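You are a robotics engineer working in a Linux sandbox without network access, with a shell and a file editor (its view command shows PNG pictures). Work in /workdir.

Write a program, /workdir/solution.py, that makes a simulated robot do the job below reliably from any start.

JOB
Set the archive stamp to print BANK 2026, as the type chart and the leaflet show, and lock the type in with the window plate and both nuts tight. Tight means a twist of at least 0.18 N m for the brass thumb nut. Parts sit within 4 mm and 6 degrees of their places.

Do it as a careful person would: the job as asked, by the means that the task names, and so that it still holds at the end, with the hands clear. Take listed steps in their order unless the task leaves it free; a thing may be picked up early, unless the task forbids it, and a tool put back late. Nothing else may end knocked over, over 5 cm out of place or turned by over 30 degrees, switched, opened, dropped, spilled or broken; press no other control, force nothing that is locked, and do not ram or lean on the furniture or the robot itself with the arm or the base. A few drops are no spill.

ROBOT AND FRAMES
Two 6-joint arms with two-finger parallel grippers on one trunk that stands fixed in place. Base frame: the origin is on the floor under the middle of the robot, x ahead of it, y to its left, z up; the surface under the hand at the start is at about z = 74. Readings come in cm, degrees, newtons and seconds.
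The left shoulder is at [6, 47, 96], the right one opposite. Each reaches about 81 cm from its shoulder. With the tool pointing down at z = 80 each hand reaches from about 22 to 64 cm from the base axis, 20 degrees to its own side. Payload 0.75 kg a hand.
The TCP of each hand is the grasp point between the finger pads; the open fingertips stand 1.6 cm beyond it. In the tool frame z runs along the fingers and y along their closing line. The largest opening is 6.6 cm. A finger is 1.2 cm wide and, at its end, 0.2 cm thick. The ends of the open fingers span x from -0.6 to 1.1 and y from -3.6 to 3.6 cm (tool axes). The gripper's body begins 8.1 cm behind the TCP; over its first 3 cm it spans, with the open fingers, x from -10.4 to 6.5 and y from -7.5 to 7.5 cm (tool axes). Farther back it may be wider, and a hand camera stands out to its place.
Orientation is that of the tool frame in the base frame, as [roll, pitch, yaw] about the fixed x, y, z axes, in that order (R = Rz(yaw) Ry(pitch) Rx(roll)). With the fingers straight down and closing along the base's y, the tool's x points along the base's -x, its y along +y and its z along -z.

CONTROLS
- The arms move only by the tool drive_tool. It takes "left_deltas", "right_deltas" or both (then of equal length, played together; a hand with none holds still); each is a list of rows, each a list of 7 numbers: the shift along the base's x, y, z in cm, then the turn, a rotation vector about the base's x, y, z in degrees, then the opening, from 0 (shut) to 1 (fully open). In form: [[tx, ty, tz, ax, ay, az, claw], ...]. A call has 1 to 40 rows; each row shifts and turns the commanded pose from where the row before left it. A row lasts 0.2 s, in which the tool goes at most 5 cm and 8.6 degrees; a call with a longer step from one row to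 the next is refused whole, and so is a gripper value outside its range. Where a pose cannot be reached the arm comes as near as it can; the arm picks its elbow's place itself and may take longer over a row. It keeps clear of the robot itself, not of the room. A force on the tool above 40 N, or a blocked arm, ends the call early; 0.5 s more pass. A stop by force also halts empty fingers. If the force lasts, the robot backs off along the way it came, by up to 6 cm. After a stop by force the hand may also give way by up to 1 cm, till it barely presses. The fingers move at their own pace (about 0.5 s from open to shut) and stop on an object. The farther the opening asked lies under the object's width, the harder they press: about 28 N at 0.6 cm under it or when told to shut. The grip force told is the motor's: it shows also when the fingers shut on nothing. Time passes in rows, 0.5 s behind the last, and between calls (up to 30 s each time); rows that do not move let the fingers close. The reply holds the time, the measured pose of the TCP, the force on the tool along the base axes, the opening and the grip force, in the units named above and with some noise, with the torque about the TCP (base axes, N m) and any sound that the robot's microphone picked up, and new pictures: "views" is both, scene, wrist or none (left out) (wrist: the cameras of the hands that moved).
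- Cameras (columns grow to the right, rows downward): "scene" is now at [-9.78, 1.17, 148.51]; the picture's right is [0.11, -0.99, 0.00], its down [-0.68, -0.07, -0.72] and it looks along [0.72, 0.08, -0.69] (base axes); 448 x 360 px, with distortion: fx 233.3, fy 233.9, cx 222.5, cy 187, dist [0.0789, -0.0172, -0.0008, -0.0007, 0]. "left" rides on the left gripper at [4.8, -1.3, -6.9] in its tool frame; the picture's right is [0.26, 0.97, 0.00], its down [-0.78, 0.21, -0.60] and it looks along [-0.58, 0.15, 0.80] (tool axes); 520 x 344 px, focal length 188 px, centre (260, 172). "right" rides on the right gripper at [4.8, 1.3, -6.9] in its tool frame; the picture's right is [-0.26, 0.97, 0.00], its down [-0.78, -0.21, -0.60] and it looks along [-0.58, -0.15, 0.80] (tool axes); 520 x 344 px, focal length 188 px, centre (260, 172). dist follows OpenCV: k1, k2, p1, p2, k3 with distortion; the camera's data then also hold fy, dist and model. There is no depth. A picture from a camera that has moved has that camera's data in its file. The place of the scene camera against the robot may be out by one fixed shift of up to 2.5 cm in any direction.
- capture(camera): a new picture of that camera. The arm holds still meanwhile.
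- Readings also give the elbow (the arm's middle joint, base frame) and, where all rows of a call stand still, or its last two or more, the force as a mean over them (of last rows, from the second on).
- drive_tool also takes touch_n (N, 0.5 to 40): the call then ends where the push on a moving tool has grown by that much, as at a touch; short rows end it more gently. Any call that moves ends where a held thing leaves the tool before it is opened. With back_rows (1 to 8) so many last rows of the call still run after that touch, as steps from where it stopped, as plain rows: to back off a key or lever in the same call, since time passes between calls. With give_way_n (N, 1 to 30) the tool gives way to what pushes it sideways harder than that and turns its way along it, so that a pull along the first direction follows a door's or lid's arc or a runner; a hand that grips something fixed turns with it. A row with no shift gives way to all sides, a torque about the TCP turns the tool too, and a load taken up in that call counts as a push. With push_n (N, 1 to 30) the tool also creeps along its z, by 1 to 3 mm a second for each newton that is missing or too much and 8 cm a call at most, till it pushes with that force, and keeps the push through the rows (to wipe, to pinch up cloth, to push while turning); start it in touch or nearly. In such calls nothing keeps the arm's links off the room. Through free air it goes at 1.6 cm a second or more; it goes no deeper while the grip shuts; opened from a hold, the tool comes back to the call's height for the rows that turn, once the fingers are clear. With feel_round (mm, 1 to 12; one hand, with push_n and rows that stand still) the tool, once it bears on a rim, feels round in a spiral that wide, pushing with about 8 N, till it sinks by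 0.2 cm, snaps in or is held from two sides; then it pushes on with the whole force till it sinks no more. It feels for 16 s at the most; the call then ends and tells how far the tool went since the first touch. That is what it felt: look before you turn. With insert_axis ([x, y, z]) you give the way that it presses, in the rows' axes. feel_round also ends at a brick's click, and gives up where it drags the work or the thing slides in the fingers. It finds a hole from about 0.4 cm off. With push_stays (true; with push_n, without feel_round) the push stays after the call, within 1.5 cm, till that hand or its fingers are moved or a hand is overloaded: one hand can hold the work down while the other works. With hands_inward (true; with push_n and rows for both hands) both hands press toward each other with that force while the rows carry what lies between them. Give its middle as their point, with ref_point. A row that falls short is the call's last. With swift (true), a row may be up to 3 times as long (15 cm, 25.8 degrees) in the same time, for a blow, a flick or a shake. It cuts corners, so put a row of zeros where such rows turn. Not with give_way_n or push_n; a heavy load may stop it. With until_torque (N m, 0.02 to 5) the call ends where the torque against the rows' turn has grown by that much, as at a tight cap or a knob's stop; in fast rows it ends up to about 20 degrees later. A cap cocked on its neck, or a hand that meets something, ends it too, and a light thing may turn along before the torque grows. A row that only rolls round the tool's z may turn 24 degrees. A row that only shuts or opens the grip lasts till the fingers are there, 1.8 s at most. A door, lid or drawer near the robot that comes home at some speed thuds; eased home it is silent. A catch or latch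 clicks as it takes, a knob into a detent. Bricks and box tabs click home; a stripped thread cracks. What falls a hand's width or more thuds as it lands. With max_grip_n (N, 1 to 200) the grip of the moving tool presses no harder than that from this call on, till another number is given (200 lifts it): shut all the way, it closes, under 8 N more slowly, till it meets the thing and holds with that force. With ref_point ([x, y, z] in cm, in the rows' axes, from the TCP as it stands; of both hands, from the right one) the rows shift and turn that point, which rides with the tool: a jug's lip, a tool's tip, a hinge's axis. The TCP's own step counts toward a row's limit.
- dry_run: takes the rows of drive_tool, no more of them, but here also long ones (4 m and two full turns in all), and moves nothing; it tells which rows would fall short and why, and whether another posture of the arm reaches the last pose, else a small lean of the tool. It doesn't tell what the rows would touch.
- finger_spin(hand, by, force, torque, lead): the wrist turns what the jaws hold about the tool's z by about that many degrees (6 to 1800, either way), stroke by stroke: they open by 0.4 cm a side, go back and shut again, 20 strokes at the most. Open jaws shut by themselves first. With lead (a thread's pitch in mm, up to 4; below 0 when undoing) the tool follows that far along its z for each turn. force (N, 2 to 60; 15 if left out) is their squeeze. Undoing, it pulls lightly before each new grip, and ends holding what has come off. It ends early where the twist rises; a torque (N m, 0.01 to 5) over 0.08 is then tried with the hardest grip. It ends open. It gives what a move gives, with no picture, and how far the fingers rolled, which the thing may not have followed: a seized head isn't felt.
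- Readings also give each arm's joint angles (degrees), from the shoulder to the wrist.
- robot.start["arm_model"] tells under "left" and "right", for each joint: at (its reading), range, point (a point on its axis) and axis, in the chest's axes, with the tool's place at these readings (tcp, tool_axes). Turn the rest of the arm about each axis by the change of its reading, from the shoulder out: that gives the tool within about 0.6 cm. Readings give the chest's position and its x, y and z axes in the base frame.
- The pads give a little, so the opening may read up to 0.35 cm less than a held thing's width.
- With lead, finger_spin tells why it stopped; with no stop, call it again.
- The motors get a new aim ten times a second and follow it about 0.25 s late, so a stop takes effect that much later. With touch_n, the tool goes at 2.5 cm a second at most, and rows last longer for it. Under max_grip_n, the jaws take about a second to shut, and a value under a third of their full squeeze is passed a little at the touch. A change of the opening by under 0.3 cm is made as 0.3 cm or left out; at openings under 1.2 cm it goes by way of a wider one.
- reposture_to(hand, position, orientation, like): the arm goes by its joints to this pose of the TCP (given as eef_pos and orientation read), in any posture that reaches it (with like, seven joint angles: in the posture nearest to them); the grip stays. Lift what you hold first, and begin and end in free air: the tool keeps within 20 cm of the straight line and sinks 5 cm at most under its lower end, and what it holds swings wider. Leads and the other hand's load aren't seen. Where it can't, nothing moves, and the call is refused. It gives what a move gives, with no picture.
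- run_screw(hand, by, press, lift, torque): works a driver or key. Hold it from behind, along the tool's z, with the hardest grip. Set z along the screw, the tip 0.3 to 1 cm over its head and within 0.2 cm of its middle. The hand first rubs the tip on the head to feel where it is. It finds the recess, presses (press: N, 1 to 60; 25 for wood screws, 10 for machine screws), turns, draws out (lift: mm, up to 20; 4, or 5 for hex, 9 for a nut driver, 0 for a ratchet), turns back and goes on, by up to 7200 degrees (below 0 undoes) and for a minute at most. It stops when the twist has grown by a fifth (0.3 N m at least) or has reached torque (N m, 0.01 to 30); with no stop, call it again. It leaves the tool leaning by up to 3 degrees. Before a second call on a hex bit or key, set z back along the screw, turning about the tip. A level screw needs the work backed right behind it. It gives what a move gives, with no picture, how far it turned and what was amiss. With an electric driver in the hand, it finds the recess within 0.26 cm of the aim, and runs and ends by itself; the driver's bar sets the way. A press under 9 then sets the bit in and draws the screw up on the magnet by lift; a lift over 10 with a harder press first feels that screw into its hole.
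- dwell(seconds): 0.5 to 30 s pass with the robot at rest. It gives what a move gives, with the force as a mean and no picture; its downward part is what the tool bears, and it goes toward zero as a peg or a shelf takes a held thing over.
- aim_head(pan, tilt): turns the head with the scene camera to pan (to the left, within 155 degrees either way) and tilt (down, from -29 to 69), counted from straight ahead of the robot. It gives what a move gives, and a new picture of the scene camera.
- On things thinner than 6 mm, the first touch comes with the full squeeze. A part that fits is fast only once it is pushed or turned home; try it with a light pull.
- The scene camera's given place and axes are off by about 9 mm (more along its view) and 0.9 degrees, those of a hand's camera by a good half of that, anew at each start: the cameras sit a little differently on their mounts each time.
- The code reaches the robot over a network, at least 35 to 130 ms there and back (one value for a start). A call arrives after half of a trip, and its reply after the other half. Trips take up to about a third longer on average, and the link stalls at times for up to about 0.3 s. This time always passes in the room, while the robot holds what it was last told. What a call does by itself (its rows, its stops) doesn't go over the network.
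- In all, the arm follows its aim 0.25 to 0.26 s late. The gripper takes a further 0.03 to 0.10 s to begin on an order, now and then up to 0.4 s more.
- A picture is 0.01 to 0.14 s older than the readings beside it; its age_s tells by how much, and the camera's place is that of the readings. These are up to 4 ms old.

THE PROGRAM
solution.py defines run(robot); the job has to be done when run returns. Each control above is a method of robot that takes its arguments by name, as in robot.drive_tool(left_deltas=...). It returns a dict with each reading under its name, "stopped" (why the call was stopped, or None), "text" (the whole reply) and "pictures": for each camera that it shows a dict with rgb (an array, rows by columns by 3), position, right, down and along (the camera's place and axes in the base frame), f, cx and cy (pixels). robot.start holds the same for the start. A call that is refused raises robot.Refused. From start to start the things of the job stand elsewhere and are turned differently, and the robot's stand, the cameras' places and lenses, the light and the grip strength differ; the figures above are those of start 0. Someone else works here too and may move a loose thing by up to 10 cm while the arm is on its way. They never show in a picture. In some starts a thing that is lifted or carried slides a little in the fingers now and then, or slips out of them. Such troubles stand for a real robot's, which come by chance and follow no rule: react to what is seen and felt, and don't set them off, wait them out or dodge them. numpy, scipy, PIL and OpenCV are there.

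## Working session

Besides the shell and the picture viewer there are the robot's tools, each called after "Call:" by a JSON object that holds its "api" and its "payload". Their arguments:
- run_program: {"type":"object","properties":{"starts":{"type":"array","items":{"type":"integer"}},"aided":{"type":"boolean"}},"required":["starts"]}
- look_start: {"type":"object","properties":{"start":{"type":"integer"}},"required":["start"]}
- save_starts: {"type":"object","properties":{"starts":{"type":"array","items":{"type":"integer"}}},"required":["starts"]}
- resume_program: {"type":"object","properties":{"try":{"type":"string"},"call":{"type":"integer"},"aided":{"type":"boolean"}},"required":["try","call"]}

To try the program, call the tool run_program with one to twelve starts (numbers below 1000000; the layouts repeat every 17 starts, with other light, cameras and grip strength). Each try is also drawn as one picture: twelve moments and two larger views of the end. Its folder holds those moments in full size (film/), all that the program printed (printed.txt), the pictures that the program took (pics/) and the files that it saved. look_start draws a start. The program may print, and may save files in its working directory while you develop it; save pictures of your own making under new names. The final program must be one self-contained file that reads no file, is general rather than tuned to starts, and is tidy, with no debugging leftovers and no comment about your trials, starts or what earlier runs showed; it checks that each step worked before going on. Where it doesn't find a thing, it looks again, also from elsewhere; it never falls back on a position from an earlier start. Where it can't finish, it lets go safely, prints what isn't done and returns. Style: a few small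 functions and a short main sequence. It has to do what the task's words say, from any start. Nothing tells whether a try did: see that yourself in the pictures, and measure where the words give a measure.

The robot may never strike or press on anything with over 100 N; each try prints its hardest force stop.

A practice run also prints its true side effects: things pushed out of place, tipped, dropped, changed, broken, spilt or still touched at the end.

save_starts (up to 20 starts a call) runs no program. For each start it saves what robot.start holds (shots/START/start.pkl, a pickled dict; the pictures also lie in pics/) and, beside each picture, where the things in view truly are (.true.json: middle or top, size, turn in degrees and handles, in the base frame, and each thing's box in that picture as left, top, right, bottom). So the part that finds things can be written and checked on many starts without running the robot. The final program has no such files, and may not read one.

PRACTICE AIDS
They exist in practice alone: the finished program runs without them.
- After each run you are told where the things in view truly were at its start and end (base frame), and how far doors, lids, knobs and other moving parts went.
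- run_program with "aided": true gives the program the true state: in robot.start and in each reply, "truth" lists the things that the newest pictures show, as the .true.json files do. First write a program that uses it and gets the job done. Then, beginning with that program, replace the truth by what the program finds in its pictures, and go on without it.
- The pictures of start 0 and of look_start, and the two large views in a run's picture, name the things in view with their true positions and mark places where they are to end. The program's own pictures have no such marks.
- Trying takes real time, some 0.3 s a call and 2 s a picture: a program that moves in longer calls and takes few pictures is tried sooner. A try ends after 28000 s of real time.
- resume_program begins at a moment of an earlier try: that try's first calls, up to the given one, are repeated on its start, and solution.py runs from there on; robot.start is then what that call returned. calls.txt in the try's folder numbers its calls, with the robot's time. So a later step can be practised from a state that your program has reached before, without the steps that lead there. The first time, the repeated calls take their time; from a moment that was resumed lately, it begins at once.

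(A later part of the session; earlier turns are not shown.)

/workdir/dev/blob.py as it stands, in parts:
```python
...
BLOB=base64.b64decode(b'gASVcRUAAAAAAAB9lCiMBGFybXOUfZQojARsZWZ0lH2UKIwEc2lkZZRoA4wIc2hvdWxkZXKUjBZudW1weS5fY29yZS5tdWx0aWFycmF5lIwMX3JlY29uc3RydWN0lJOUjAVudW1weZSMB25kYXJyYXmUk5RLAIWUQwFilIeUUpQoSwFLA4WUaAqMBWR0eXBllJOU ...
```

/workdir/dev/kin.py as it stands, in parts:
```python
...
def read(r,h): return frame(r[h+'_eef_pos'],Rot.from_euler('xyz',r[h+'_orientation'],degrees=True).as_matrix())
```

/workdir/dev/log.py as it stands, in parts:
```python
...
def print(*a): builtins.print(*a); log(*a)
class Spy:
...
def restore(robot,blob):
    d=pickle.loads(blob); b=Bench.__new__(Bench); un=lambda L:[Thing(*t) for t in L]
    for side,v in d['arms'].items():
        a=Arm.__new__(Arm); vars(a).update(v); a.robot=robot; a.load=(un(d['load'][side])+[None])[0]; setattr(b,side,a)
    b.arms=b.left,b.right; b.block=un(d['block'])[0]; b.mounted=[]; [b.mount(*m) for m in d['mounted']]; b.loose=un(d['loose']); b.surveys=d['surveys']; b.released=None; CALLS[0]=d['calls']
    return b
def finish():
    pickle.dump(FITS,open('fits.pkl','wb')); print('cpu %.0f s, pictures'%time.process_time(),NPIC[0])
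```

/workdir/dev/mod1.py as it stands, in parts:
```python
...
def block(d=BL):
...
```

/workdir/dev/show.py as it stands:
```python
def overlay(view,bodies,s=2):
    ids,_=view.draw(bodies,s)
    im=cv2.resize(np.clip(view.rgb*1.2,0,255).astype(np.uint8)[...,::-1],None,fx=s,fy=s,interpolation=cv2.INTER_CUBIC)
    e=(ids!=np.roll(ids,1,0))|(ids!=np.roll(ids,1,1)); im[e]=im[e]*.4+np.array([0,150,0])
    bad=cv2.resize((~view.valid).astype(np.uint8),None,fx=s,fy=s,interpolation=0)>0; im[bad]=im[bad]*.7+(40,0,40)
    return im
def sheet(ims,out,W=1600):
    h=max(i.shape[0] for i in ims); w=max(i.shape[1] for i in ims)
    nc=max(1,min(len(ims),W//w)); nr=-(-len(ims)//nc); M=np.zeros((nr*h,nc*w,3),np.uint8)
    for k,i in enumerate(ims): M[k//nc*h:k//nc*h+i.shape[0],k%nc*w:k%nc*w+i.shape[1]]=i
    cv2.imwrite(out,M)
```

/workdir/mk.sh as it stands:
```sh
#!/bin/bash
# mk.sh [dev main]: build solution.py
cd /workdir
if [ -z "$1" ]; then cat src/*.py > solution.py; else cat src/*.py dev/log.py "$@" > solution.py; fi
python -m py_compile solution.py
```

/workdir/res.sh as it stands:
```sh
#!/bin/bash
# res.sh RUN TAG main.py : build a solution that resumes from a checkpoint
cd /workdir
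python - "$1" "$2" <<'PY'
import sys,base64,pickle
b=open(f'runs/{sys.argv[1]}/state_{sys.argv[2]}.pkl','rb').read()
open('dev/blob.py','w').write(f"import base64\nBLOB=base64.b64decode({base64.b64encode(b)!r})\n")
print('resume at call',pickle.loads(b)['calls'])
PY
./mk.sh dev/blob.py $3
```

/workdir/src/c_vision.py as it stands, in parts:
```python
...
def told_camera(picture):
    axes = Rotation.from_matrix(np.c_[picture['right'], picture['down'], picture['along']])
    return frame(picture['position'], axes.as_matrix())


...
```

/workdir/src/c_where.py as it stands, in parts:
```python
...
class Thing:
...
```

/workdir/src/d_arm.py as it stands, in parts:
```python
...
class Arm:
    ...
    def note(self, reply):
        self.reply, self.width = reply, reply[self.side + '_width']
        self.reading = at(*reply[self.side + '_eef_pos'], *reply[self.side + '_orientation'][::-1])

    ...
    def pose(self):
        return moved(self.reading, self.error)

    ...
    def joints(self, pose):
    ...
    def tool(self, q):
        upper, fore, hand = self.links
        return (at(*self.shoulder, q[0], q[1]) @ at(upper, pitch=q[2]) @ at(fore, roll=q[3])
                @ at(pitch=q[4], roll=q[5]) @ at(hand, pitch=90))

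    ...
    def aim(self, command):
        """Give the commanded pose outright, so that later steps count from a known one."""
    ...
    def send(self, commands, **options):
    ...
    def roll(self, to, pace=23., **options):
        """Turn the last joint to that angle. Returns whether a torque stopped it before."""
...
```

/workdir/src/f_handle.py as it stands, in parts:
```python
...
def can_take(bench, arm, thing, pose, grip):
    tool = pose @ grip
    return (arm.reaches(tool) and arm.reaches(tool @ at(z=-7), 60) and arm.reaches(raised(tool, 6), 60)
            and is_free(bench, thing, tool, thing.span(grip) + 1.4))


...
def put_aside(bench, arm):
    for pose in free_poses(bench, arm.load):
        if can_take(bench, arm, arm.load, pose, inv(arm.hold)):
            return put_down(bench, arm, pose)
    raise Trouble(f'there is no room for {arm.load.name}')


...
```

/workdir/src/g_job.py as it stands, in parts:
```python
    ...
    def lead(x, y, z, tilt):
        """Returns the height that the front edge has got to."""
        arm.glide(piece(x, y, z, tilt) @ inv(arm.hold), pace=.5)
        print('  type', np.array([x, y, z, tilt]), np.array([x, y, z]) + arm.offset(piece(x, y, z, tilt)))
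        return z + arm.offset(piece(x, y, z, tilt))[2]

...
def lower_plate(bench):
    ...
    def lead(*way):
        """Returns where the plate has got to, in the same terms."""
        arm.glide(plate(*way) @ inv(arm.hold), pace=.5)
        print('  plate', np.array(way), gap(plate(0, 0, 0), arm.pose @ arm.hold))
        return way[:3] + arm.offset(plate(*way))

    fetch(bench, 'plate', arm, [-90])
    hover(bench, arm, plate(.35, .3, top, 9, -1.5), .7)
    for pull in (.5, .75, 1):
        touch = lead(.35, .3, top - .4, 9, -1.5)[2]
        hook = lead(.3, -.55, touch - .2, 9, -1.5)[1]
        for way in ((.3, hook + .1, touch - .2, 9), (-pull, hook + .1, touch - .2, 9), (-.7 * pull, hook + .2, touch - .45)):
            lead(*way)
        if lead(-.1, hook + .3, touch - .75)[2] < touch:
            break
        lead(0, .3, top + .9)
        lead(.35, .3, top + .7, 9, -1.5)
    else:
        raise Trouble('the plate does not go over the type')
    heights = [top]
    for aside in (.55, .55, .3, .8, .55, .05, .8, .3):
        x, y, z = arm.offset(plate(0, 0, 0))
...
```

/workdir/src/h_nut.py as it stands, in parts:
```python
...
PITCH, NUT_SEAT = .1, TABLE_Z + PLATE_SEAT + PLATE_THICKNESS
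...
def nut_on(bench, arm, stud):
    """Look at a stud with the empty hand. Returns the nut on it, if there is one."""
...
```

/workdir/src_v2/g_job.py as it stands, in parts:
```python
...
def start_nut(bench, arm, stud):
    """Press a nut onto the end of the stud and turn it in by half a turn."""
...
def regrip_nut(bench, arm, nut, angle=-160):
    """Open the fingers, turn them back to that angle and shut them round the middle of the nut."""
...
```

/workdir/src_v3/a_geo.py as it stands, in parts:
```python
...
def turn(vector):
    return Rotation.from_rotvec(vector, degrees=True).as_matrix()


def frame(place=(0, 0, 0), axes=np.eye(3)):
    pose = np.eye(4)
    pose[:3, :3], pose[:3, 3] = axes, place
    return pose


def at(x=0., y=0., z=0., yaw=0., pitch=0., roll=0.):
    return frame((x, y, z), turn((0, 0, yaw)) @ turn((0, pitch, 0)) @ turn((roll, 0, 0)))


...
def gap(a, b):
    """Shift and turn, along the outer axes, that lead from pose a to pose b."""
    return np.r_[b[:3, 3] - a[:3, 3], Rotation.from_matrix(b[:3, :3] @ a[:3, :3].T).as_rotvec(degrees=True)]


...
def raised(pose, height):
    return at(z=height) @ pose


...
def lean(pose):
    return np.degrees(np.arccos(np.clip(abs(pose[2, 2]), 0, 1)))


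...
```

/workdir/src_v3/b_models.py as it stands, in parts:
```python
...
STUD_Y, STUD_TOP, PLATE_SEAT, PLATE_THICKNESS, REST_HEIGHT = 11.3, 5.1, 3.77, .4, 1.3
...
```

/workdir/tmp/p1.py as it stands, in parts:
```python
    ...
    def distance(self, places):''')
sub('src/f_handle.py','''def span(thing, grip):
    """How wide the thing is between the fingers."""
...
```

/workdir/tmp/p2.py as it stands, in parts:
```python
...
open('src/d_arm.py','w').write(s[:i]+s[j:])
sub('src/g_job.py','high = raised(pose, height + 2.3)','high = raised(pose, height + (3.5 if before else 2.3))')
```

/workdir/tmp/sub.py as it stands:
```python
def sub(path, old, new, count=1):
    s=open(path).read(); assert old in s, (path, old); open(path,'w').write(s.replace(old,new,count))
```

Call:
{"api": "resume_program", "payload": {"try": "043_start7", "call": 300, "aided": true}}

```text
start 7: the program ran to its end; ended at 580 s after 50 calls; force stops 0; side effects: stamp frame is still touched; picture: runs/050_start7/film.png
truly, at the start (base frame, cm): letter b type middle [39.1, 40.7, 75.3], turned -72.0 degrees; letter a type middle [42.2, -10.6, 75.3], turned -83.0 degrees; letter n type middle [32.8, 29.9, 75.3], turned -63.0 degrees; letter k type middle [49.2, -26.7, 75.3], turned -117.0 degrees; type spacer middle [38.5, 30.4, 75.0], turned -59.0 degrees; figure two type middle [34.1, -16.9, 75.3], turned -113.0 degrees; figure nought type middle [53.3, 23.2, 75.3], turned -76.0 degrees; figure two type middle [52.2, 34.4, 75.3], turned -66.0 degrees; figure six type middle [50.0, -10.0, 75.3], turned -100.0 degrees; window plate middle [60.7, 27.0, 75.5], turned -96.0 degrees; brass thumb nut middle [57.6, -1.7, 74.5], turned 114.0 degrees; brass thumb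 nut middle [56.7, -23.9, 74.5], turned 71.0 degrees; figure five type middle [43.0, 36.5, 75.3], turned -86.0 degrees; stamp block middle [45.0, 10.0, 76.6], turned -90.0 degrees; letter x type middle [49.0, -16.5, 75.3], turned -97.0 degrees; plate rest middle [60.7, 27.0, 74.6], turned -96.0 degrees
truly, at the end (base frame, cm): letter b type middle [44.9, 3.5, 78.3], turned -90.0 degrees; letter a type middle [44.9, 5.3, 78.3], turned -90.0 degrees; letter n type middle [44.9, 7.2, 78.3], turned -90.0 degrees; letter k type middle [44.9, 9.1, 78.3], turned -90.0 degrees; type spacer middle [44.9, 10.5, 78.0], turned -90.0 degrees; figure two type middle [44.9, 15.0, 78.3], turned -90.0 degrees; figure nought type middle [44.9, 13.4, 78.3], turned -90.0 degrees; figure two type middle [44.9, 11.8, 78.3], turned -90.0 degrees; figure six type middle [44.9, 16.6, 78.3], turned -90.0 degrees; window plate middle [44.8, 10.2, 78.4], turned -90.0 degrees; brass thumb nut middle [57.6, -1.7, 74.5], turned 114.0 degrees; brass thumb nut middle [56.7, -23.9, 74.5], turned 71.0 degrees; stamp block middle [44.9, 10.1, 76.6], turned -90.0 degrees; plate rest middle [60.6, 27.0, 74.6], turned -96.0 degrees; figure five type middle [43.0, 36.5, 75.3], turned -86.0 degrees; letter x type middle [49.0, -16.5, 75.3], turned -97.0 degrees
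[-.00 2.44 1.11]
[-.01 2.60 1.21]
hover [.26 .34 2.46 -.76 9.08 -.29] T [.30 .40 2.30] t10 y-90.0 b[44.90 9.90 76.60]
[.35 1.00 2.48] [.32 .93 2.48 -.87 9.13 -.02] T [.30 1.00 2.40] t10 y-90.0 b[44.90 9.90 76.60]
[.35 1.00 1.38] [.34 .93 1.76 -1.07 9.24 -.04] T [.30 .90 1.70] t10 y-90.0 b[44.90 9.90 76.60]
[.30 .60 1.53] [.44 .74 1.77 -1.28 9.05 .07] T [.40 .70 1.70] t10 y-90.0 b[44.90 9.90 76.60]
[.30 .30 1.53] [.45 .59 1.76 -1.29 8.95 .18] T [.40 .60 1.70] t10 y-89.0 b[44.90 9.90 76.60]
[.30 .00 1.53] [.40 .11 1.70 -1.30 8.95 .28] T [.30 .10 1.60] t10 y-90.0 b[44.90 9.90 76.60]
[.30 -.30 1.53] [.44 -.13 1.68 -1.19 9.04 .27] T [.40 -.10 1.60] t10 y-90.0 b[44.90 9.90 76.60]
[.30 -.60 1.53] [.45 -.38 1.67 -1.19 9.04 .27] T [.40 -.40 1.60] t10 y-90.0 b[44.90 9.90 76.60]
[.30 -.26 1.53] [.34 -.35 1.63 -.08 8.90 .04] T [.30 -.30 1.60] t10 y-90.0 b[44.90 9.90 76.60]
[-.50 -.26 1.53] [-.17 -.09 1.76 -.10 8.60 .17] T [-.20 -.10 1.70] t9 y-89.0 b[44.90 9.90 76.60]
[-.35 -.16 1.28] [-.15 -.10 1.52 -.29 -.28 .03] T [-.20 .00 1.40] t0 y-90.0 b[44.90 9.90 76.60]
[-.10 -.06 .98] [-.07 -.11 1.28 -.19 -.38 .14] T [-.10 .00 1.10] t1 y-89.0 b[44.90 9.90 76.60]
[-.10 .19 1.33] [-.13 .06 1.43 -.28 -.08 .11] T [-.10 .10 1.20] t2 y-89.0 b[44.90 9.90 76.60]
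[-.05 .19 .98] [.05 .06 1.21 -.30 -.38 -.06] T [.00 .10 1.00] t2 y-90.0 b[44.90 9.90 76.60]
wig [.08 .18 .53 -.28 .02 -.09] T [.00 .00 .40] t1 y-90.0 b[44.90 1.10 76.60]
[-.10 .44 1.33] [-.10 .18 1.44 -.59 -.26 -.06] T [-.10 .00 1.10] t4 y-90.0 b[44.90 1.10 76.60]
[-.05 .44 .98] [-.06 .19 1.32 -.70 -.26 -.16] T [-.10 .00 1.00] t3 y-90.0 b[44.90 1.10 76.60]
wig [-.02 .23 .59 -.38 .03 -.19] T [-.10 .10 .40] t2 y-90.0 b[44.90 1.10 76.60]
cpu 7 s, pictures 4
```

```bash
cd /workdir && python - <<'EOF'
exec(open('tmp/sub.py').read())
sub('src/g_job.py',"if lead(-.1, hook + .3, touch - .75)[2] < touch:","if lead(-.1, hook + .3, touch - .75)[2] < touch - .15:")
sub('src/f_handle.py',"if can_take(bench, arm, arm.load, pose, inv(arm.hold)):","if can_take(bench, arm, arm.load, raised(pose, .8), inv(arm.hold)):")
EOF
cat > dev/r19.py <<'EOF'
def nt(arm,stud):
    r=arm.robot.capture(camera=arm.side)
    n=[t for t in r['truth'] if t['name'].startswith('brass')]
    b=[t for t in r['truth'] if t['name'].startswith('stamp')]
    if b: TRUTH['b']=np.array(b[0]['centre'])+(0,np.sign(stud[1,3]-10)*11.3,2.1)
    n=min(n,key=lambda t:norm(np.array(t['centre'])-TRUTH['b'])) if n else None
    return 'z%s/%s/%s'%(n and round(n['centre'][2]-TRUTH['b'][2],1),n and n['tilt'],n and n['yaw'])
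def run(robot):
    robot=Spy(robot)
    np.set_printoptions(formatter={'float':lambda v:('%.2f'%v).replace('0.','.')})
    try:
        bench=restore(robot,BLOB)
        for a in bench.arms: a.note(robot.start)
        arm=bench.right; stud=bench.block.pose@at(0,-STUD_Y,STUD_TOP)
        nut_on(bench,arm,stud)
        nut=start_nut(bench,arm,stud)
        globals()['print']=log
        for k in range(9):
            regrip_nut(bench, arm, nut, -160)
            T=[]
            for to in ((160,) if k<4 else range(-120,161,40)):
                arm.roll(to,10); T.append(arm.reply['right_torque'][2])
            nut.pose=raised(nut.pose,-min(.089,max(nut.pose[2,3]-NUT_SEAT,0)))
            builtins.print('stroke %s'%np.array(T),nt(arm,stud),arm.reply['right_grasp_force'],'c',CALLS[0])
    except Exception: builtins.print(traceback.format_exc())
    finish()
EOF
./res.sh 043_start4 p dev/r19.py
```

```text
resume at call 335
```

Call:
{"api": "resume_program", "payload": {"try": "043_start4", "call": 335, "aided": true}}

```text
start 4: the program ran to its end; ended at 826 s after 133 calls; force stops 4, the hardest at 66 N; side effects: none; picture: runs/051_start4/film.png
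truly, at the start (base frame, cm): letter b type middle [37.3, 27.4, 75.3], turned -61.0 degrees; letter a type middle [35.0, -12.7, 75.3], turned -122.0 degrees; letter n type middle [30.8, 43.5, 75.3], turned -87.0 degrees; letter k type middle [40.1, -12.1, 75.3], turned -94.0 degrees; type spacer middle [30.4, 20.6, 75.0], turned -122.0 degrees; figure two type middle [56.4, -4.0, 75.3], turned -111.0 degrees; figure nought type middle [53.3, 21.3, 75.3], turned -91.0 degrees; figure two type middle [51.6, 36.3, 75.3], turned -60.0 degrees; figure six type middle [54.1, -10.1, 75.3], turned -101.0 degrees; window plate middle [60.1, 33.8, 75.5], turned -91.0 degrees; brass thumb nut middle [61.6, -5.4, 74.5], turned 65.0 degrees; brass thumb nut middle [58.3, -17.9, 74.5], turned 117.0 degrees; figure five type middle [43.0, 36.5, 75.3], turned -86.0 degrees; letter x type middle [49.0, -16.5, 75.3], turned -97.0 degrees; stamp block middle [45.0, 10.0, 76.6], turned -90.0 degrees; plate rest middle [60.1, 33.8, 74.6], turned -91.0 degrees
truly, at the end (base frame, cm): letter b type middle [45.6, 3.5, 78.7], turned -90.0 degrees; letter a type middle [45.6, 5.3, 78.7], turned -90.0 degrees; letter n type middle [45.6, 7.2, 78.7], turned -90.0 degrees; letter k type middle [45.6, 9.1, 78.7], turned -90.0 degrees; type spacer middle [45.6, 10.5, 78.4], turned -90.0 degrees; figure two type middle [45.6, 14.9, 78.7], turned -90.0 degrees; figure nought type middle [45.6, 13.4, 78.7], turned -90.0 degrees; figure two type middle [45.6, 11.8, 78.7], turned -90.0 degrees; figure six type middle [45.6, 16.5, 78.7], turned -90.0 degrees; window plate middle [45.5, 10.1, 78.4], turned -90.0 degrees; brass thumb nut middle [61.6, -5.4, 74.5], turned 65.0 degrees; brass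 thumb nut middle [45.7, -1.2, 79.1], turned 68.0 degrees; letter x type middle [49.0, -16.5, 75.3], turned -97.0 degrees; stamp block middle [45.3, 10.1, 77.0], turned -90.0 degrees; figure five type middle [43.0, 36.5, 75.3], turned -86.0 degrees; plate rest middle [60.1, 33.8, 74.6], turned -91.0 degrees
  brass 1.1619117
  thread [.15 -.12 -.57] rise 0.15
stroke [.03] z0.5/1/25.0 19.9 c 368
stroke [.09] z0.4/1/55.0 19.7 c 374
stroke [.04] z0.3/0/85.0 20.1 c 380
stroke [.05] z0.2/0/115.0 20.0 c 390
stroke [.05 .06 .03 .10 .11 .10 -.03 .00] z0.1/0/145.0 19.9 c 404
stroke [.01 .09 .07 .10 .06 .02 .01 .05] z0.1/0/176.0 19.8 c 417
stroke [.13 .19 .13 .29 .03 -.10 .01 -.02] z0.0/5/118.0 13.7 c 432
stroke [.15 .13 .29 -.01 .02 -.01 .06 .11] z0.0/0/111.0 15.6 c 450
stroke [-.01 .03 -.03 -.03 .14 -.12 .00 .00] z0.0/10/68.0 15.5 c 468
```

```bash
cd /workdir && awk -F'[][]' '$2>=400' runs/051_start4/dev.txt | grep -v "   fit" | cut -c1-220 | head -80
```

```text
[400]    roll 40 {} -> False 40.1 Tz 0.11 w 2.46 [44.02 -1.19 8.19]
[401]    roll 80 {} -> False 79.9 Tz 0.1 w 2.46 [44.00 -1.19 8.15]
[402]    roll 120 {} -> False 120.0 Tz -0.03 w 2.46 [44.02 -1.19 8.13]
[403]    roll 160 {} -> False 160.2 Tz 0.0 w 2.43 [44.07 -1.18 8.07]
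[405]    grip 3.8 3.84
[406]    roll -160 {} -> False -158.6 Tz -0.03 w 3.84 [43.98 -1.24 8.15]
[407]    error r [-1.01 .58 .10 3.22 2.85 -1.46]
[408]    grip 0 2.49
[408]   nut 0.77 [-.01 -.00 -.01] [.07 .01 -.08] 2.49
[409]    roll -120 {} -> False -119.9 Tz 0.01 w 2.52 [43.99 -1.18 8.13]
[410]    roll -80 {} -> False -80.1 Tz 0.09 w 2.52 [43.92 -1.11 8.33]
[411]    roll -40 {} -> False -39.6 Tz 0.07 w 2.49 [43.99 -1.11 8.22]
[412]    roll 0 {} -> False -0.1 Tz 0.1 w 2.49 [44.06 -1.14 8.30]
[413]    roll 40 {} -> False 40.2 Tz 0.06 w 2.46 [44.06 -1.19 8.24]
[414]    roll 80 {} -> False 80.1 Tz 0.02 w 2.43 [44.04 -1.20 8.25]
[415]    roll 120 {} -> False 120.2 Tz 0.01 w 2.43 [44.04 -1.20 8.23]
[416]    roll 160 {} -> False 160.3 Tz 0.05 w 2.43 [44.04 -1.20 8.29]
[418]    grip 3.8 3.84
[419]    roll -160 {} -> False -158.8 Tz -0.02 w 3.84 [44.04 -1.25 8.26]
[420]    error r [-1.00 .58 .11 3.22 2.85 -1.46]
[422]    grip 0 2.49
[422]   nut 0.76 [-.01 .01 -.00] [.05 .02 .14] 2.49
[423]    roll -120 {} -> False -119.9 Tz 0.13 w 2.52 [43.97 -1.13 79.96]
[424]    roll -80 {} -> False -80.6 Tz 0.19 w 2.52 [43.96 -1.08 8.05]
[425]    roll -40 {} -> False -40.1 Tz 0.13 w 2.43 [44.13 -1.45 8.06]
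[426]    roll 0 {} -> False -0.7 Tz 0.29 w 1.77 [43.59 -1.88 79.83]
[427]    roll 40 {} -> False 40.5 Tz 0.03 w 0.12 [42.87 -1.22 79.92]
[428] drive_tool STOPPED stopped in row 1 (right hand): the held thing left the tool; the commanded pose is now the measured one ] | stopped in row 1 (right hand): the held thing left the tool; the commanded pose is now 
[429]    FORCE right [-18.20 -15.90 6.90] reposture_to
[429]    roll 80 {} -> False 40.9 Tz -0.1 w 0.0 [42.75 -1.06 8.08]
[430]    roll 120 {} -> False 119.8 Tz 0.01 w 0.0 [43.29 -.30 8.64]
[431]    roll 160 {} -> False 159.8 Tz -0.02 w 0.0 [43.31 -.33 8.62]
[433]    grip 3.8 3.48
[434]    roll -160 {} -> False -159.2 Tz -0.01 w 3.81 [44.13 -.98 8.77]
[435]    error r [-1.49 .51 .09 3.22 2.85 -1.46]
[440]    grip 0 2.49
[440]   nut 0.63 [.49 .07 .02] [.70 .23 .44] 2.49
[441]    roll -120 {} -> False -121.1 Tz 0.15 w 2.52 [43.23 -1.16 79.96]
[442]    FORCE right [15.90 2.80 -1.70] drive_tool
[442]    roll -80 {} -> False -80.6 Tz 0.13 w 2.49 [43.23 -.86 8.03]
[443]    roll -40 {} -> False -41.5 Tz 0.29 w 2.34 [43.19 -.00 8.38]
[444] drive_tool STOPPED stopped in row 3 (right hand): the force on the tool passed its limit at 40 N (the readings are from after the stop); the commanded pose is now the measured one ] | stops so far: 1, the hardest a
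[445] reposture_to STOPPED stopped (right hand): the force on the tool passed its limit at 40 N (the readings are from after the stop); the commanded pose is now the measured one ] | stops so far: 2, the hardest at 40 N 
[445]    roll 0 {} -> False -34.5 Tz -0.01 w 0.0 [42.57 .75 8.70]
[446]    roll 40 {} -> False 41.3 Tz 0.02 w 0.0 [42.72 .71 81.15]
[447]    roll 80 {} -> False 81.3 Tz -0.01 w 0.0 [42.80 .79 81.54]
[448]    FORCE right [-14.60 -2.30 1.00] drive_tool
[448]    roll 120 {} -> False 120.6 Tz 0.06 w 0.0 [42.64 .92 81.54]
[449]    roll 160 {} -> False 159.8 Tz 0.11 w 0.0 [42.57 1.08 81.59]
[451]    grip 3.8 3.81
[452] drive_tool STOPPED stopped in row 10 (right hand): the force on the tool passed its limit at 66 N (the readings are from after the stop); the commanded pose is now the measured one ] | stops so far: 3, the hardest 
[453] reposture_to STOPPED stopped (right hand): the force on the tool passed its limit at 40 N (the readings are from after the stop); the commanded pose is now the measured one ] | stops so far: 4, the hardest at 66 N 
[453]    roll -160 {} -> False -18.3 Tz 0.02 w 3.48 [41.11 -.41 8.47]
[454]    error r [-1.38 .62 .09 3.22 2.85 -1.46]
[456]    FORCE right [-19.50 -2.10 2.10] drive_tool
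[458]    FORCE right [-23.50 5.70 1.40] drive_tool
[459]    grip 0 0.0
[459]   nut 0.48 [-.11 -.11 -.00] [.52 -1.22 -1.03] 0.0
[460]    roll -120 {} -> False -115.1 Tz -0.01 w 0.0 [42.51 .38 8.40]
[461]    roll -80 {} -> False -77.3 Tz 0.03 w 0.0 [46.80 -2.88 81.76]
[462]    roll -40 {} -> False -39.0 Tz -0.03 w 0.0 [46.78 -2.80 81.78]
[463]    roll 0 {} -> False 0.2 Tz -0.03 w 0.0 [46.67 -3.00 8.80]
[464]    roll 40 {} -> False 40.1 Tz 0.14 w 0.0 [46.44 -3.31 79.21]
[465]    FORCE right [15.30 2.40 -5.20] drive_tool
[465]    roll 80 {} -> False 81.6 Tz -0.12 w 0.0 [46.52 -3.42 79.23]
[466]    roll 120 {} -> False 122.9 Tz 0.0 w 0.0 [46.67 -3.55 79.21]
[467]    roll 160 {} -> False 164.7 Tz 0.0 w 0.0 [46.60 -3.45 79.48]
[468] cpu 5 s, pictures 14
```

```bash
cd /workdir && grep -l "finger_spin" runs/*/solution.py dev/*.py src_v*/*.py 2>/dev/null | tr '\n' ' '; echo; grep -h "finger_spin" runs/*/printed.txt runs/*/dev.txt 2>/dev/null | cut -c1-420 | head -20; grep -h "  tight\|  stroke True" runs/04[0-3]*/dev.txt | cut -c1-120 | head -40
```

```text
runs/014_start1/solution.py runs/036_start1/solution.py dev/r11.py 
[393] finger_spin {'hand': 'left', 'by': 1080, 'lead': 1.0, 'torque': 0.3} STOPPED the force on the tool changed by as much as was asked; the commanded pose is now the measured one time: 602.3 | left_eef_pos: [45.01, 20.99, 80.31] | left_orientation: [-179.7, -0.6, -30.1] | left_ft_force: [-0.5, -0.1, 0.9] | left_torque: [-0.24, -0.3, -0.15] | left_width: 6.56 | left_grasp_force: 0.0 | left_joint angles: [33.8, 34.7,
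[395] finger_spin {'hand': 'left', 'by': 1080, 'lead': 1.0, 'torque': 0.3} STOPPED the arm has no room for the strokes time: 630.5 | left_eef_pos: [44.97, 21.25, 80.26] | left_orientation: [-178.9, -0.3, -28.9] | left_ft_force: [0.4, -0.3, 0.0] | left_torque: [0.0, -0.14, -0.01] | left_width: 2.46 | left_grasp_force: 12.8 | left_joint angles: [33.9, 34.6, 0.0, 90.0, -1.4, 55.1, -174.2] | left_elbow: [24.2, 34.7, 117.
[397] finger_spin {'hand': 'left', 'by': 1080, 'lead': 1.0, 'torque': 0.3} STOPPED the force on the tool changed by as much as was asked; the commanded pose is now the measured one time: 673.3 | left_eef_pos: [45.11, 21.11, 80.15] | left_orientation: [-178.0, 0.1, -31.6] | left_ft_force: [0.1, 0.4, 2.0] | left_torque: [-0.21, -0.21, -0.15] | left_width: 6.56 | left_grasp_force: 0.1 | left_joint angles: [34.3, 35.3, 0
[399] finger_spin {'hand': 'left', 'by': 1080, 'lead': 1.0, 'torque': 0.3} STOPPED the arm has no room for the strokes time: 707.3 | left_eef_pos: [45.02, 21.23, 80.06] | left_orientation: [-178.0, -0.5, -11.3] | left_ft_force: [4.1, -2.2, 1.1] | left_torque: [0.27, 0.21, 0.0] | left_width: 2.46 | left_grasp_force: 12.6 | left_joint angles: [34.3, 35.2, 0.0, 89.4, -2.5, 55.7, -155.6] | left_elbow: [24.29, 34.51, 117.
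[356] finger_spin STOPPED the arm has no room for the strokes ] | fingers rolled: 3.0 | strokes: 3 | stopped: the arm has no room for the strokes
[358] finger_spin STOPPED the arm has no room for the strokes ] | fingers rolled: 3.0 | strokes: 3 | stopped: the arm has no room for the strokes
[538]   stroke True -129.17407483739638 0.047585404561971245 0.03 32.6
[552]   tight 0.22 -40.13908531662673
[639]   stroke True 77.09539268199612 0.04772552898515414 0.0 32.7
[651]   tight 0.22 -40.070547611784605
[431]   stroke True -75.32325400545513 0.047899291657699905 0.05 28.8
[448]   tight 0.21 -40.980141368463855
[538]   stroke True -47.556789336482886 0.04802940857838678 0.02 29.0
[550]   tight 0.21 -40.56180554476765
[412]   stroke True -105.47024037907615 0.04760302085801982 0.11 33.1
[423]   tight 0.21 -29.892155498325263
[508]   stroke True -62.19734764683169 0.04794498376779188 0.13 32.3
[520]   tight 0.21 -30.89499209856452
[430]   stroke True -85.14350877724814 0.047826634844057025 0.0 33.2
[445]   tight 0.21 -43.76596323006927
[533]   stroke True -59.585355665121526 0.04808449328463382 0.07 33.0
[545]   tight 0.21 -39.252750414151514
```

```bash
cd /workdir && cat > dev/r20.py <<'EOF'
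def run(robot):
    np.set_printoptions(formatter={'float':lambda v:('%.2f'%v)})
    r=robot.start
    R=at(*r['right_eef_pos'],*r['right_orientation'][::-1])
    ax=R[:3,2]
    def ny():
        t=robot.capture(camera='right')['truth']
        n=[x for x in t if x['name'].startswith('brass') and x['centre'][2]>77]
        return n and (n[0]['yaw'],n[0]['centre'][2])
    def roll(a,pace,op=0,**k):
        c=max(int(abs(a)/pace),1)
        r=robot.drive_tool(right_deltas=[[0,0,0,*ax*a/c,op]]*c,**k)
        builtins.print(a,k,'q6 %.1f Tz %.2f w %.2f F %.0f'%(r['right_joint angles'][-1],r['right_torque'][2],r['right_width'],r['right_grasp_force']),(r['stopped'] or '')[:0],bool(r['stopped']),ny())
        return r
    builtins.print(ny(),r['right_joint angles'])
    for i in range(14): roll(4,2)
    for t in (.1,.14,.18):
        roll(0,1,3.8/6.6); roll(-20,20,3.8/6.6); roll(0,1,0); roll(0,1,0)
        roll(24,2,until_torque=t)
    roll(0,1,3.8/6.6); roll(100,20,3.8/6.6)
    r=robot.finger_spin(hand='right',by=30,force=60,torque=.25,lead=1)
    builtins.print(r['text'][-330:],ny())
EOF
./mk.sh dev/r20.py
```

```text
(no output)
```

Call:
{"api": "resume_program", "payload": {"try": "051_start4", "call": 422, "aided": true}}

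```text
start 4: the program ran to its end; ended at 805 s after 65 calls; force stops 0; side effects: none; picture: runs/052_start4/film.png
truly, at the start (base frame, cm): letter b type middle [37.3, 27.4, 75.3], turned -61.0 degrees; letter a type middle [35.0, -12.7, 75.3], turned -122.0 degrees; letter n type middle [30.8, 43.5, 75.3], turned -87.0 degrees; letter k type middle [40.1, -12.1, 75.3], turned -94.0 degrees; type spacer middle [30.4, 20.6, 75.0], turned -122.0 degrees; figure two type middle [56.4, -4.0, 75.3], turned -111.0 degrees; figure nought type middle [53.3, 21.3, 75.3], turned -91.0 degrees; figure two type middle [51.6, 36.3, 75.3], turned -60.0 degrees; figure six type middle [54.1, -10.1, 75.3], turned -101.0 degrees; window plate middle [60.1, 33.8, 75.5], turned -91.0 degrees; brass thumb nut middle [61.6, -5.4, 74.5], turned 65.0 degrees; brass thumb nut middle [58.3, -17.9, 74.5], turned 117.0 degrees; figure five type middle [43.0, 36.5, 75.3], turned -86.0 degrees; letter x type middle [49.0, -16.5, 75.3], turned -97.0 degrees; stamp block middle [45.0, 10.0, 76.6], turned -90.0 degrees; plate rest middle [60.1, 33.8, 74.6], turned -91.0 degrees
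truly, at the end (base frame, cm): letter b type middle [45.0, 3.4, 78.3], turned -90.0 degrees; letter a type middle [45.0, 5.3, 78.3], turned -90.0 degrees; letter n type middle [45.0, 7.2, 78.3], turned -90.0 degrees; letter k type middle [45.0, 9.0, 78.3], turned -90.0 degrees; type spacer middle [45.0, 10.5, 78.0], turned -90.0 degrees; figure two type middle [45.0, 15.0, 78.3], turned -90.0 degrees; figure nought type middle [45.0, 13.4, 78.3], turned -90.0 degrees; figure two type middle [45.0, 11.8, 78.3], turned -90.0 degrees; figure six type middle [45.0, 16.6, 78.3], turned -90.0 degrees; window plate middle [45.0, 10.1, 78.0], turned -90.0 degrees; brass thumb nut middle [61.6, -5.4, 74.5], turned 65.0 degrees; brass thumb nut middle [45.0, -1.3, 78.7], turned 122.0 degrees; stamp block middle [45.0, 10.0, 76.6], turned -90.0 degrees; letter x type middle [49.0, -16.5, 75.3], turned -97.0 degrees; figure five type middle [43.0, 36.5, 75.3], turned -86.0 degrees; plate rest middle [60.1, 33.8, 74.6], turned -91.0 degrees
(176.0, 78.7) [50.6, 60.1, 0.0, 41.6, -4.2, 74.6, -159.2]
4 {} q6 -155.6 Tz 0.07 w 2.49 F 20  False (173.0, 78.7)
4 {} q6 -151.8 Tz 0.10 w 2.49 F 19  False (169.0, 78.7)
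4 {} q6 -147.7 Tz 0.10 w 2.49 F 20  False (165.0, 78.7)
4 {} q6 -143.5 Tz 0.06 w 2.52 F 20  False (161.0, 78.7)
4 {} q6 -139.5 Tz 0.06 w 2.52 F 20  False (157.0, 78.8)
4 {} q6 -135.2 Tz 0.07 w 2.52 F 20  False (153.0, 78.8)
4 {} q6 -131.4 Tz 0.06 w 2.52 F 20  False (149.0, 78.8)
4 {} q6 -127.4 Tz 0.06 w 2.52 F 20  False (145.0, 78.8)
4 {} q6 -123.5 Tz 0.11 w 2.52 F 20  False (141.0, 78.9)
4 {} q6 -119.4 Tz 0.18 w 2.52 F 20  False (137.0, 78.9)
4 {} q6 -115.4 Tz 0.16 w 2.52 F 21  False (133.0, 78.9)
4 {} q6 -111.5 Tz 0.18 w 2.52 F 20  False (133.0, 78.9)
4 {} q6 -107.1 Tz 0.08 w 2.52 F 20  False (133.0, 78.8)
4 {} q6 -102.8 Tz 0.11 w 2.49 F 20  False (133.0, 78.8)
0 {} q6 -102.4 Tz 0.02 w 3.78 F 0  False (133.0, 78.7)
-20 {} q6 -122.1 Tz -0.07 w 3.78 F 0  False (133.0, 78.7)
0 {} q6 -122.4 Tz -0.05 w 2.46 F 20  False (133.0, 78.7)
0 {} q6 -122.4 Tz 0.01 w 2.46 F 20  False (133.0, 78.7)
24 {'until_torque': 0.1} q6 -121.6 Tz -0.10 w 2.49 F 21  True (131.0, 78.8)
0 {} q6 -121.8 Tz -0.09 w 3.78 F 0  False (131.0, 78.7)
-20 {} q6 -141.4 Tz -0.01 w 3.78 F 0  False (131.0, 78.7)
0 {} q6 -142.0 Tz -0.10 w 2.52 F 20  False (131.0, 78.7)
0 {} q6 -142.0 Tz -0.08 w 2.52 F 20  False (131.0, 78.7)
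24 {'until_torque': 0.14} q6 -119.0 Tz 0.21 w 2.46 F 20  False (124.0, 78.7)
0 {} q6 -118.2 Tz 0.07 w 3.75 F 0  False (124.0, 78.7)
-20 {} q6 -137.4 Tz -0.06 w 3.78 F 0  False (124.0, 78.7)
0 {} q6 -137.9 Tz 0.05 w 2.49 F 20  False (124.0, 78.7)
0 {} q6 -137.9 Tz 0.03 w 2.49 F 20  False (124.0, 78.7)
24 {'until_torque': 0.18} q6 -115.2 Tz -0.08 w 2.46 F 20  True (123.0, 78.7)
0 {} q6 -115.2 Tz -0.01 w 3.75 F 0  False (123.0, 78.7)
100 {} q6 -16.6 Tz 0.05 w 3.75 F 0  False (123.0, 78.7)
ight_torque: [-0.25, 0.15, 0.03]
right_width: 3.87
right_grasp_force: 0.0
right_joint angles: [51.1, 64.0, 0.0, 33.1, -5.4, 81.7, 14.1]
right_elbow: [24.59, -23.99, 103.8]
chest position: [-0.0, 0.0, 96.02]
chest axes: [[1.0, 0.0, 0.0], [0.0, 1.0, 0.0], [0.0, 0.0, 1.0]]
head pan, tilt: [9.3, 58.1]
fingers rolled: 30.0
strokes: 1 (122.0, 78.7)
```

```bash
cd /workdir && grep -H "  stroke True" runs/043*/dev.txt | cut -c1-120; awk -F'[][]' '$2>=405 && $2<=425' runs/043_start11/dev.txt | grep -v "   fit" | cut -c1-200;  awk -F'[][]' '$2>=405 && $2<=425' runs/043_start8/dev.txt | grep -v "   fit" | cut -c1-200 | head -3
```

```text
runs/043_start11/dev.txt:[412]   stroke True -105.47024037907615 0.04760302085801982 0.11 33.1
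runs/043_start11/dev.txt:[508]   stroke True -62.19734764683169 0.04794498376779188 0.13 32.3
runs/043_start8/dev.txt:[430]   stroke True -85.14350877724814 0.047826634844057025 0.0 33.2
runs/043_start8/dev.txt:[533]   stroke True -59.585355665121526 0.04808449328463382 0.07 33.0
[405]    grip 0 2.48
[405]   nut 0.74 [0.17 0.02 0.00] [0.01 0.01 0.05] 2.48
[406]    roll 160 {'until_torque': 0.15} -> False 159.3 Tz 0.04 w 2.49 [45.45 -1.33 80.07]
[406]   stroke False 159.31702015593032 0.13630219312355507 0.04 32.8
[407]    grip 3.8 3.8
[408]    roll -160 {} -> False -159.7 Tz 0.0 w 3.8 [45.54 -1.36 80.01]
[409]    error r [0.42 0.11 -0.04 1.27 0.78 -2.15]
[410]    grip 0 2.41
[410]   nut 0.70 [0.01 0.09 -0.01] [-0.02 0.06 0.06] 2.41
[411] drive_tool STOPPED stopped in row 7 (right hand): the torque grew by the amount asked; the commanded pose is now the measured one 4] | stopped in row 7 (right hand): the torque grew by the amoun
[412]    roll 160 {'until_torque': 0.15} -> True -105.5 Tz 0.11 w 2.43 [45.40 -1.44 80.15]
[412]   stroke True -105.47024037907615 0.04760302085801982 0.11 33.1
[413]    grip 3.8 3.83
[414]    roll -45 {} -> False -45.8 Tz -0.01 w 3.83 [45.42 -1.46 79.96]
[415]    error r [0.48 0.15 -0.03 1.27 0.78 -2.15]
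[416]    grip 0 2.43
[416]   nut 0.70 [-0.06 -0.04 -0.01] [-0.10 0.06 0.15] 2.43
[417]    roll -15 {'until_torque': 0.27} -> False -16.1 Tz 0.3 w 2.36 [45.30 -1.63 80.08]
[418]    grip 3.8 3.77
[419]    roll -45 {} -> False -44.5 Tz 0.0 w 3.77 [45.52 -1.45 80.17]
[420]    error r [0.42 -0.03 -0.03 1.27 0.78 -2.15]
[421]    grip 0 2.44
[421]   nut 0.72 [0.07 0.17 -0.00] [-0.07 0.22 -0.12] 2.44
[422] drive_tool STOPPED stopped in row 8 (right hand): the torque grew by the amount asked; the commanded pose is now the measured one 4] | stopped in row 8 (right hand): the torque grew by the amoun
[423]    roll -15 {'until_torque': 0.21} -> True -29.9 Tz 0.11 w 2.42 [45.38 -1.58 80.19]
[423]   tight 0.21 -29.892155498325263
[424]    grip 3.8 3.82
[425]   r to [45.42 -1.54 84.19] off [-0.01 -0.06 -0.08 -0.27 0.16 0.01] w 3.82 sag [0.04 -1.79 -0.32 0.05 -0.04 -0.08] fr [0.14 1.21 0.37 0.13 0.23 0.17]
[405]    roll 160 {'until_torque': 0.15} -> False 159.2 Tz 0.06 w 2.44 [44.94 -2.08 80.28]
[405]   stroke False 159.1606417106822 0.31398537088180944 0.06 33.3
[406]    grip 3.8 3.83
```

```bash
cd /workdir && cat > dev/r20.py <<'EOF'
def run(robot):
    np.set_printoptions(formatter={'float':lambda v:('%.2f'%v)})
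    r=robot.start
    R=at(*r['right_eef_pos'],*r['right_orientation'][::-1])
    ax=R[:3,2]; S=[0]
    def ny():
        c=robot.capture(camera='right'); t=c['truth']
        n=[x for x in t if x['name'].startswith('brass') and x['centre'][2]>77]
        p=told_camera(c['pictures']['right'])
        if len(S)==1: S.append(p)
        lag=S[0]-gap(S[1],p)[3:]@ax
        return 'yaw %.0f z %.1f lag %.2f Tz %.2f'%(n[0]['yaw'],n[0]['centre'][2],lag,c['right_torque'][2])
    def roll(a,pace,op=0,show=True,**k):
        c=max(int(abs(a)/pace),1); S[0]+=a
        r=robot.drive_tool(right_deltas=[[0,0,0,*ax*a/c,op]]*c,**k)
        if show: builtins.print(a,'Tz %.2f w %.2f'%(r['right_torque'][2],r['right_width']),ny())
        return r
    builtins.print(ny(),r['right_joint angles'])
    for i in range(3): roll(8,4)
    for i in range(14): roll(3,3)
    for i in range(4):
        roll(0,1,3.8/6.6,0); roll(-20,20,3.8/6.6,0); roll(2,2,3.8/6.6,0); roll(0,1,0,0); roll(0,1,0,0)
        roll(9,9); roll(9,9)
EOF
./mk.sh dev/r20.py
```

```text
(no output)
```

Call:
{"api": "resume_program", "payload": {"try": "043_start11", "call": 410, "aided": true}}

```text
start 11: the program crashed; ended at 763 s after 1 calls; force stops 0; side effects: stamp nut is still touched; picture: runs/053_start11/film.png
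truly, at the start (base frame, cm): letter b type middle [48.1, 36.4, 75.3], turned -86.0 degrees; letter a type middle [29.6, 0.2, 75.3], turned -66.0 degrees; letter n type middle [34.2, 33.6, 75.3], turned -56.0 degrees; letter k type middle [58.2, -21.8, 75.3], turned -125.0 degrees; type spacer middle [40.0, 29.8, 75.0], turned -89.0 degrees; figure two type middle [34.7, -15.5, 75.3], turned -102.0 degrees; figure nought type middle [48.6, 32.5, 75.3], turned -95.0 degrees; figure two type middle [39.9, 46.5, 75.3], turned -118.0 degrees; figure six type middle [41.9, -9.0, 75.3], turned -102.0 degrees; window plate middle [56.7, 33.7, 75.5], turned -96.0 degrees; brass thumb nut middle [53.5, -3.9, 74.5], turned 110.0 degrees; brass thumb nut middle [67.7, -12.5, 74.5], turned 126.0 degrees; stamp block middle [45.0, 10.0, 76.6], turned -90.0 degrees; letter x type middle [49.0, -16.5, 75.3], turned -97.0 degrees; figure five type middle [43.0, 36.5, 75.3], turned -86.0 degrees; plate rest middle [56.7, 33.7, 74.6], turned -96.0 degrees
truly, at the end (base frame, cm): letter b type middle [45.0, 3.3, 78.3], turned -90.0 degrees; letter a type middle [45.0, 5.2, 78.3], turned -90.0 degrees; letter n type middle [45.0, 7.1, 78.3], turned -90.0 degrees; letter k type middle [45.0, 8.9, 78.3], turned -90.0 degrees; type spacer middle [45.0, 10.3, 78.0], turned -90.0 degrees; figure two type middle [45.0, 14.8, 78.3], turned -90.0 degrees; figure nought type middle [45.0, 13.2, 78.3], turned -90.0 degrees; figure two type middle [45.0, 11.6, 78.3], turned -90.0 degrees; window plate middle [45.0, 9.8, 78.0], turned -90.0 degrees; brass thumb nut middle [45.0, -1.4, 78.8], turned 162.0 degrees; brass thumb nut middle [67.7, -12.5, 74.5], turned 126.0 degrees; stamp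 block middle [45.0, 9.9, 76.6], turned -90.0 degrees; letter x type middle [49.0, -16.5, 75.3], turned -97.0 degrees; figure five type middle [43.0, 36.5, 75.3], turned -86.0 degrees; plate rest middle [56.7, 33.7, 74.6], turned -96.0 degrees; type chart middle [86.9, -8.3, 83.5], turned -96.0 degrees
Traceback (most recent call last):
  File "solution.py", line 1331, in run
    builtins.print(ny(),r['right_joint angles'])
                   ~~^^
  File "solution.py", line 1325, in ny
    return 'yaw %.0f z %.1f lag %.2f Tz %.2f'%(n[0]['yaw'],n[0]['centre'][2],lag,c['right_torque'][2])
                                                                                 ~^^^^^^^^^^^^^^^^
KeyError: 'right_torque'
```

```bash
cd /workdir && sed -i "s/ Tz %.2f'%(n\[0\]\['yaw'\],n\[0\]\['centre'\]\[2\],lag,c\['right_torque'\]\[2\])/'%(n[0]['yaw'],n[0]['centre'][2],lag)/" dev/r20.py && ./mk.sh dev/r20.py && grep -n "lag" dev/r20.py
```

```text
11:        lag=S[0]-gap(S[1],p)[3:]@ax
12:        return 'yaw %.0f z %.1f lag %.2f'%(n[0]['yaw'],n[0]['centre'][2],lag)
```

Call:
{"api": "resume_program", "payload": {"try": "043_start11", "call": 410, "aided": true}}

```text
start 11: the program ran to its end; ended at 812 s after 71 calls; force stops 0; side effects: stamp nut is still touched; picture: runs/054_start11/film.png
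truly, at the start (base frame, cm): letter b type middle [48.1, 36.4, 75.3], turned -86.0 degrees; letter a type middle [29.6, 0.2, 75.3], turned -66.0 degrees; letter n type middle [34.2, 33.6, 75.3], turned -56.0 degrees; letter k type middle [58.2, -21.8, 75.3], turned -125.0 degrees; type spacer middle [40.0, 29.8, 75.0], turned -89.0 degrees; figure two type middle [34.7, -15.5, 75.3], turned -102.0 degrees; figure nought type middle [48.6, 32.5, 75.3], turned -95.0 degrees; figure two type middle [39.9, 46.5, 75.3], turned -118.0 degrees; figure six type middle [41.9, -9.0, 75.3], turned -102.0 degrees; window plate middle [56.7, 33.7, 75.5], turned -96.0 degrees; brass thumb nut middle [53.5, -3.9, 74.5], turned 110.0 degrees; brass thumb nut middle [67.7, -12.5, 74.5], turned 126.0 degrees; stamp block middle [45.0, 10.0, 76.6], turned -90.0 degrees; letter x type middle [49.0, -16.5, 75.3], turned -97.0 degrees; figure five type middle [43.0, 36.5, 75.3], turned -86.0 degrees; plate rest middle [56.7, 33.7, 74.6], turned -96.0 degrees
truly, at the end (base frame, cm): letter n type middle [44.9, 7.1, 78.6], turned -90.0 degrees; letter k type middle [44.9, 9.0, 78.5], turned -90.0 degrees; figure two type middle [44.9, 14.9, 78.5], turned -90.0 degrees; figure nought type middle [44.9, 13.3, 78.5], turned -90.0 degrees; figure two type middle [44.9, 11.7, 78.5], turned -90.0 degrees; figure six type middle [44.9, 16.5, 78.4], turned -90.0 degrees; window plate middle [44.9, 9.9, 78.2], turned -90.0 degrees; brass thumb nut middle [44.9, -1.3, 79.2], turned 101.0 degrees; stamp block middle [44.9, 10.0, 76.8], turned -90.0 degrees; letter x type middle [49.0, -16.5, 75.3], turned -97.0 degrees; figure five type middle [43.0, 36.5, 75.3], turned -86.0 degrees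; plate rest middle [56.7, 33.7, 74.6], turned -96.0 degrees; type chart middle [86.9, -8.3, 83.5], turned -96.0 degrees
yaw 162 z 78.7 lag 0.00 [50.0, 61.1, 0.0, 39.0, -1.9, 76.4, -160.2]
8 Tz 0.03 w 2.41 yaw 154 z 78.7 lag 0.47
8 Tz 0.09 w 2.41 yaw 146 z 78.7 lag 0.28
8 Tz 0.07 w 2.42 yaw 139 z 79.0 lag 0.72
3 Tz 0.05 w 2.42 yaw 136 z 78.9 lag 0.48
3 Tz 0.06 w 2.42 yaw 133 z 78.9 lag 0.81
3 Tz 0.04 w 2.42 yaw 130 z 78.8 lag 0.59
3 Tz 0.06 w 2.42 yaw 127 z 78.8 lag 0.35
3 Tz 0.07 w 2.42 yaw 124 z 78.7 lag 0.71
3 Tz 0.08 w 2.42 yaw 121 z 78.7 lag 0.61
3 Tz 0.13 w 2.42 yaw 118 z 78.8 lag 0.68
3 Tz 0.14 w 2.42 yaw 115 z 78.8 lag 0.69
3 Tz 0.19 w 2.42 yaw 113 z 78.8 lag 0.90
3 Tz 0.19 w 2.42 yaw 110 z 78.8 lag 1.21
3 Tz 0.20 w 2.43 yaw 108 z 78.9 lag 0.93
3 Tz 0.29 w 2.43 yaw 106 z 78.8 lag 1.50
3 Tz 0.31 w 2.43 yaw 104 z 78.9 lag 1.70
3 Tz 0.34 w 2.43 yaw 102 z 78.9 lag 1.51
9 Tz 0.16 w 2.42 yaw 102 z 78.9 lag 0.58
9 Tz 0.26 w 2.43 yaw 102 z 79.0 lag 1.19
9 Tz 0.08 w 2.44 yaw 102 z 79.0 lag 0.54
9 Tz 0.31 w 2.44 yaw 102 z 79.2 lag 1.41
9 Tz 0.15 w 2.43 yaw 102 z 78.7 lag 0.93
9 Tz 0.26 w 2.43 yaw 102 z 78.8 lag 1.05
9 Tz 0.09 w 2.44 yaw 102 z 79.0 lag 0.57
9 Tz 0.28 w 2.43 yaw 101 z 79.2 lag 1.27
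```

```bash
cd /workdir && cat > dev/r21.py <<'EOF'
def run(robot):
    robot=Spy(robot)
    np.set_printoptions(formatter={'float':lambda v:('%.2f'%v)})
    globals()['print']=log
    try:
        bench=restore(robot,BLOB); arm=bench.right; arm.note(robot.start); CALLS[0]=422
        arm.error=np.array([-1.00,.58,.11,3.22,2.85,-1.46]); arm.opening=3.8
        arm.aim(arm.tool(arm.joints(arm.reading)+arm.sag))
        stud=bench.block.pose@at(0,-STUD_Y,STUD_TOP); nut=Thing('nut',at(*stud[:2,3],NUT_SEAT))
        def ny():
            t=robot.capture(camera='right')['truth']
            n=[x for x in t if x['name'].startswith('brass') and x['centre'][2]>77]
            return 'yaw %.0f z %.1f t%s'%(n[0]['yaw'],n[0]['centre'][2],n[0]['tilt'])
        def say(tag): builtins.print(tag,'Tz %.2f'%arm.reply['right_torque'][2],'q %.0f'%arm.twist,ny())
        def spin(by,pace):
            c=arm.command; mid=nut.pose[:3,3]-arm.error[:3]
            up=turn(-arm.error[3:])@(0,0,1.)
            q=arm.joints(arm.reading); off=arm.joints(c)-q; r=arm.reading
            n=int(abs(by)/pace)
            arm.send([arm.tool(arm.joints(frame(mid,turn(-up*a))@frame(-mid)@r)+off) for a in np.linspace(0,by,n+1)[1:]])
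        builtins.print('lean',lean(arm.pose))
        regrip_nut(bench,arm,nut,-20); arm.roll(8,6); say('run')
        regrip_nut(bench,arm,nut,-20)
        for i in range(8): spin(3,3); say('spin3')
        for i in range(2):
            regrip_nut(bench,arm,nut,-20); spin(30,3); say('spin30')
        for a in (-20,70,-110):
            regrip_nut(bench,arm,nut,a); arm.roll(a+35,3); say('roll slow')
            regrip_nut(bench,arm,nut,a); arm.roll(a+35,12); say('roll fast')
        regrip_nut(bench,arm,nut,-20); spin(32,8); say('spin fast')
        regrip_nut(bench,arm,nut,-20)
        for i in range(8): arm.roll(-20-5*(i+1),5); say('undo')
    except Exception: builtins.print(traceback.format_exc())
    finish()
EOF
./res.sh 043_start4 p dev/r21.py
```

```text
resume at call 335
```

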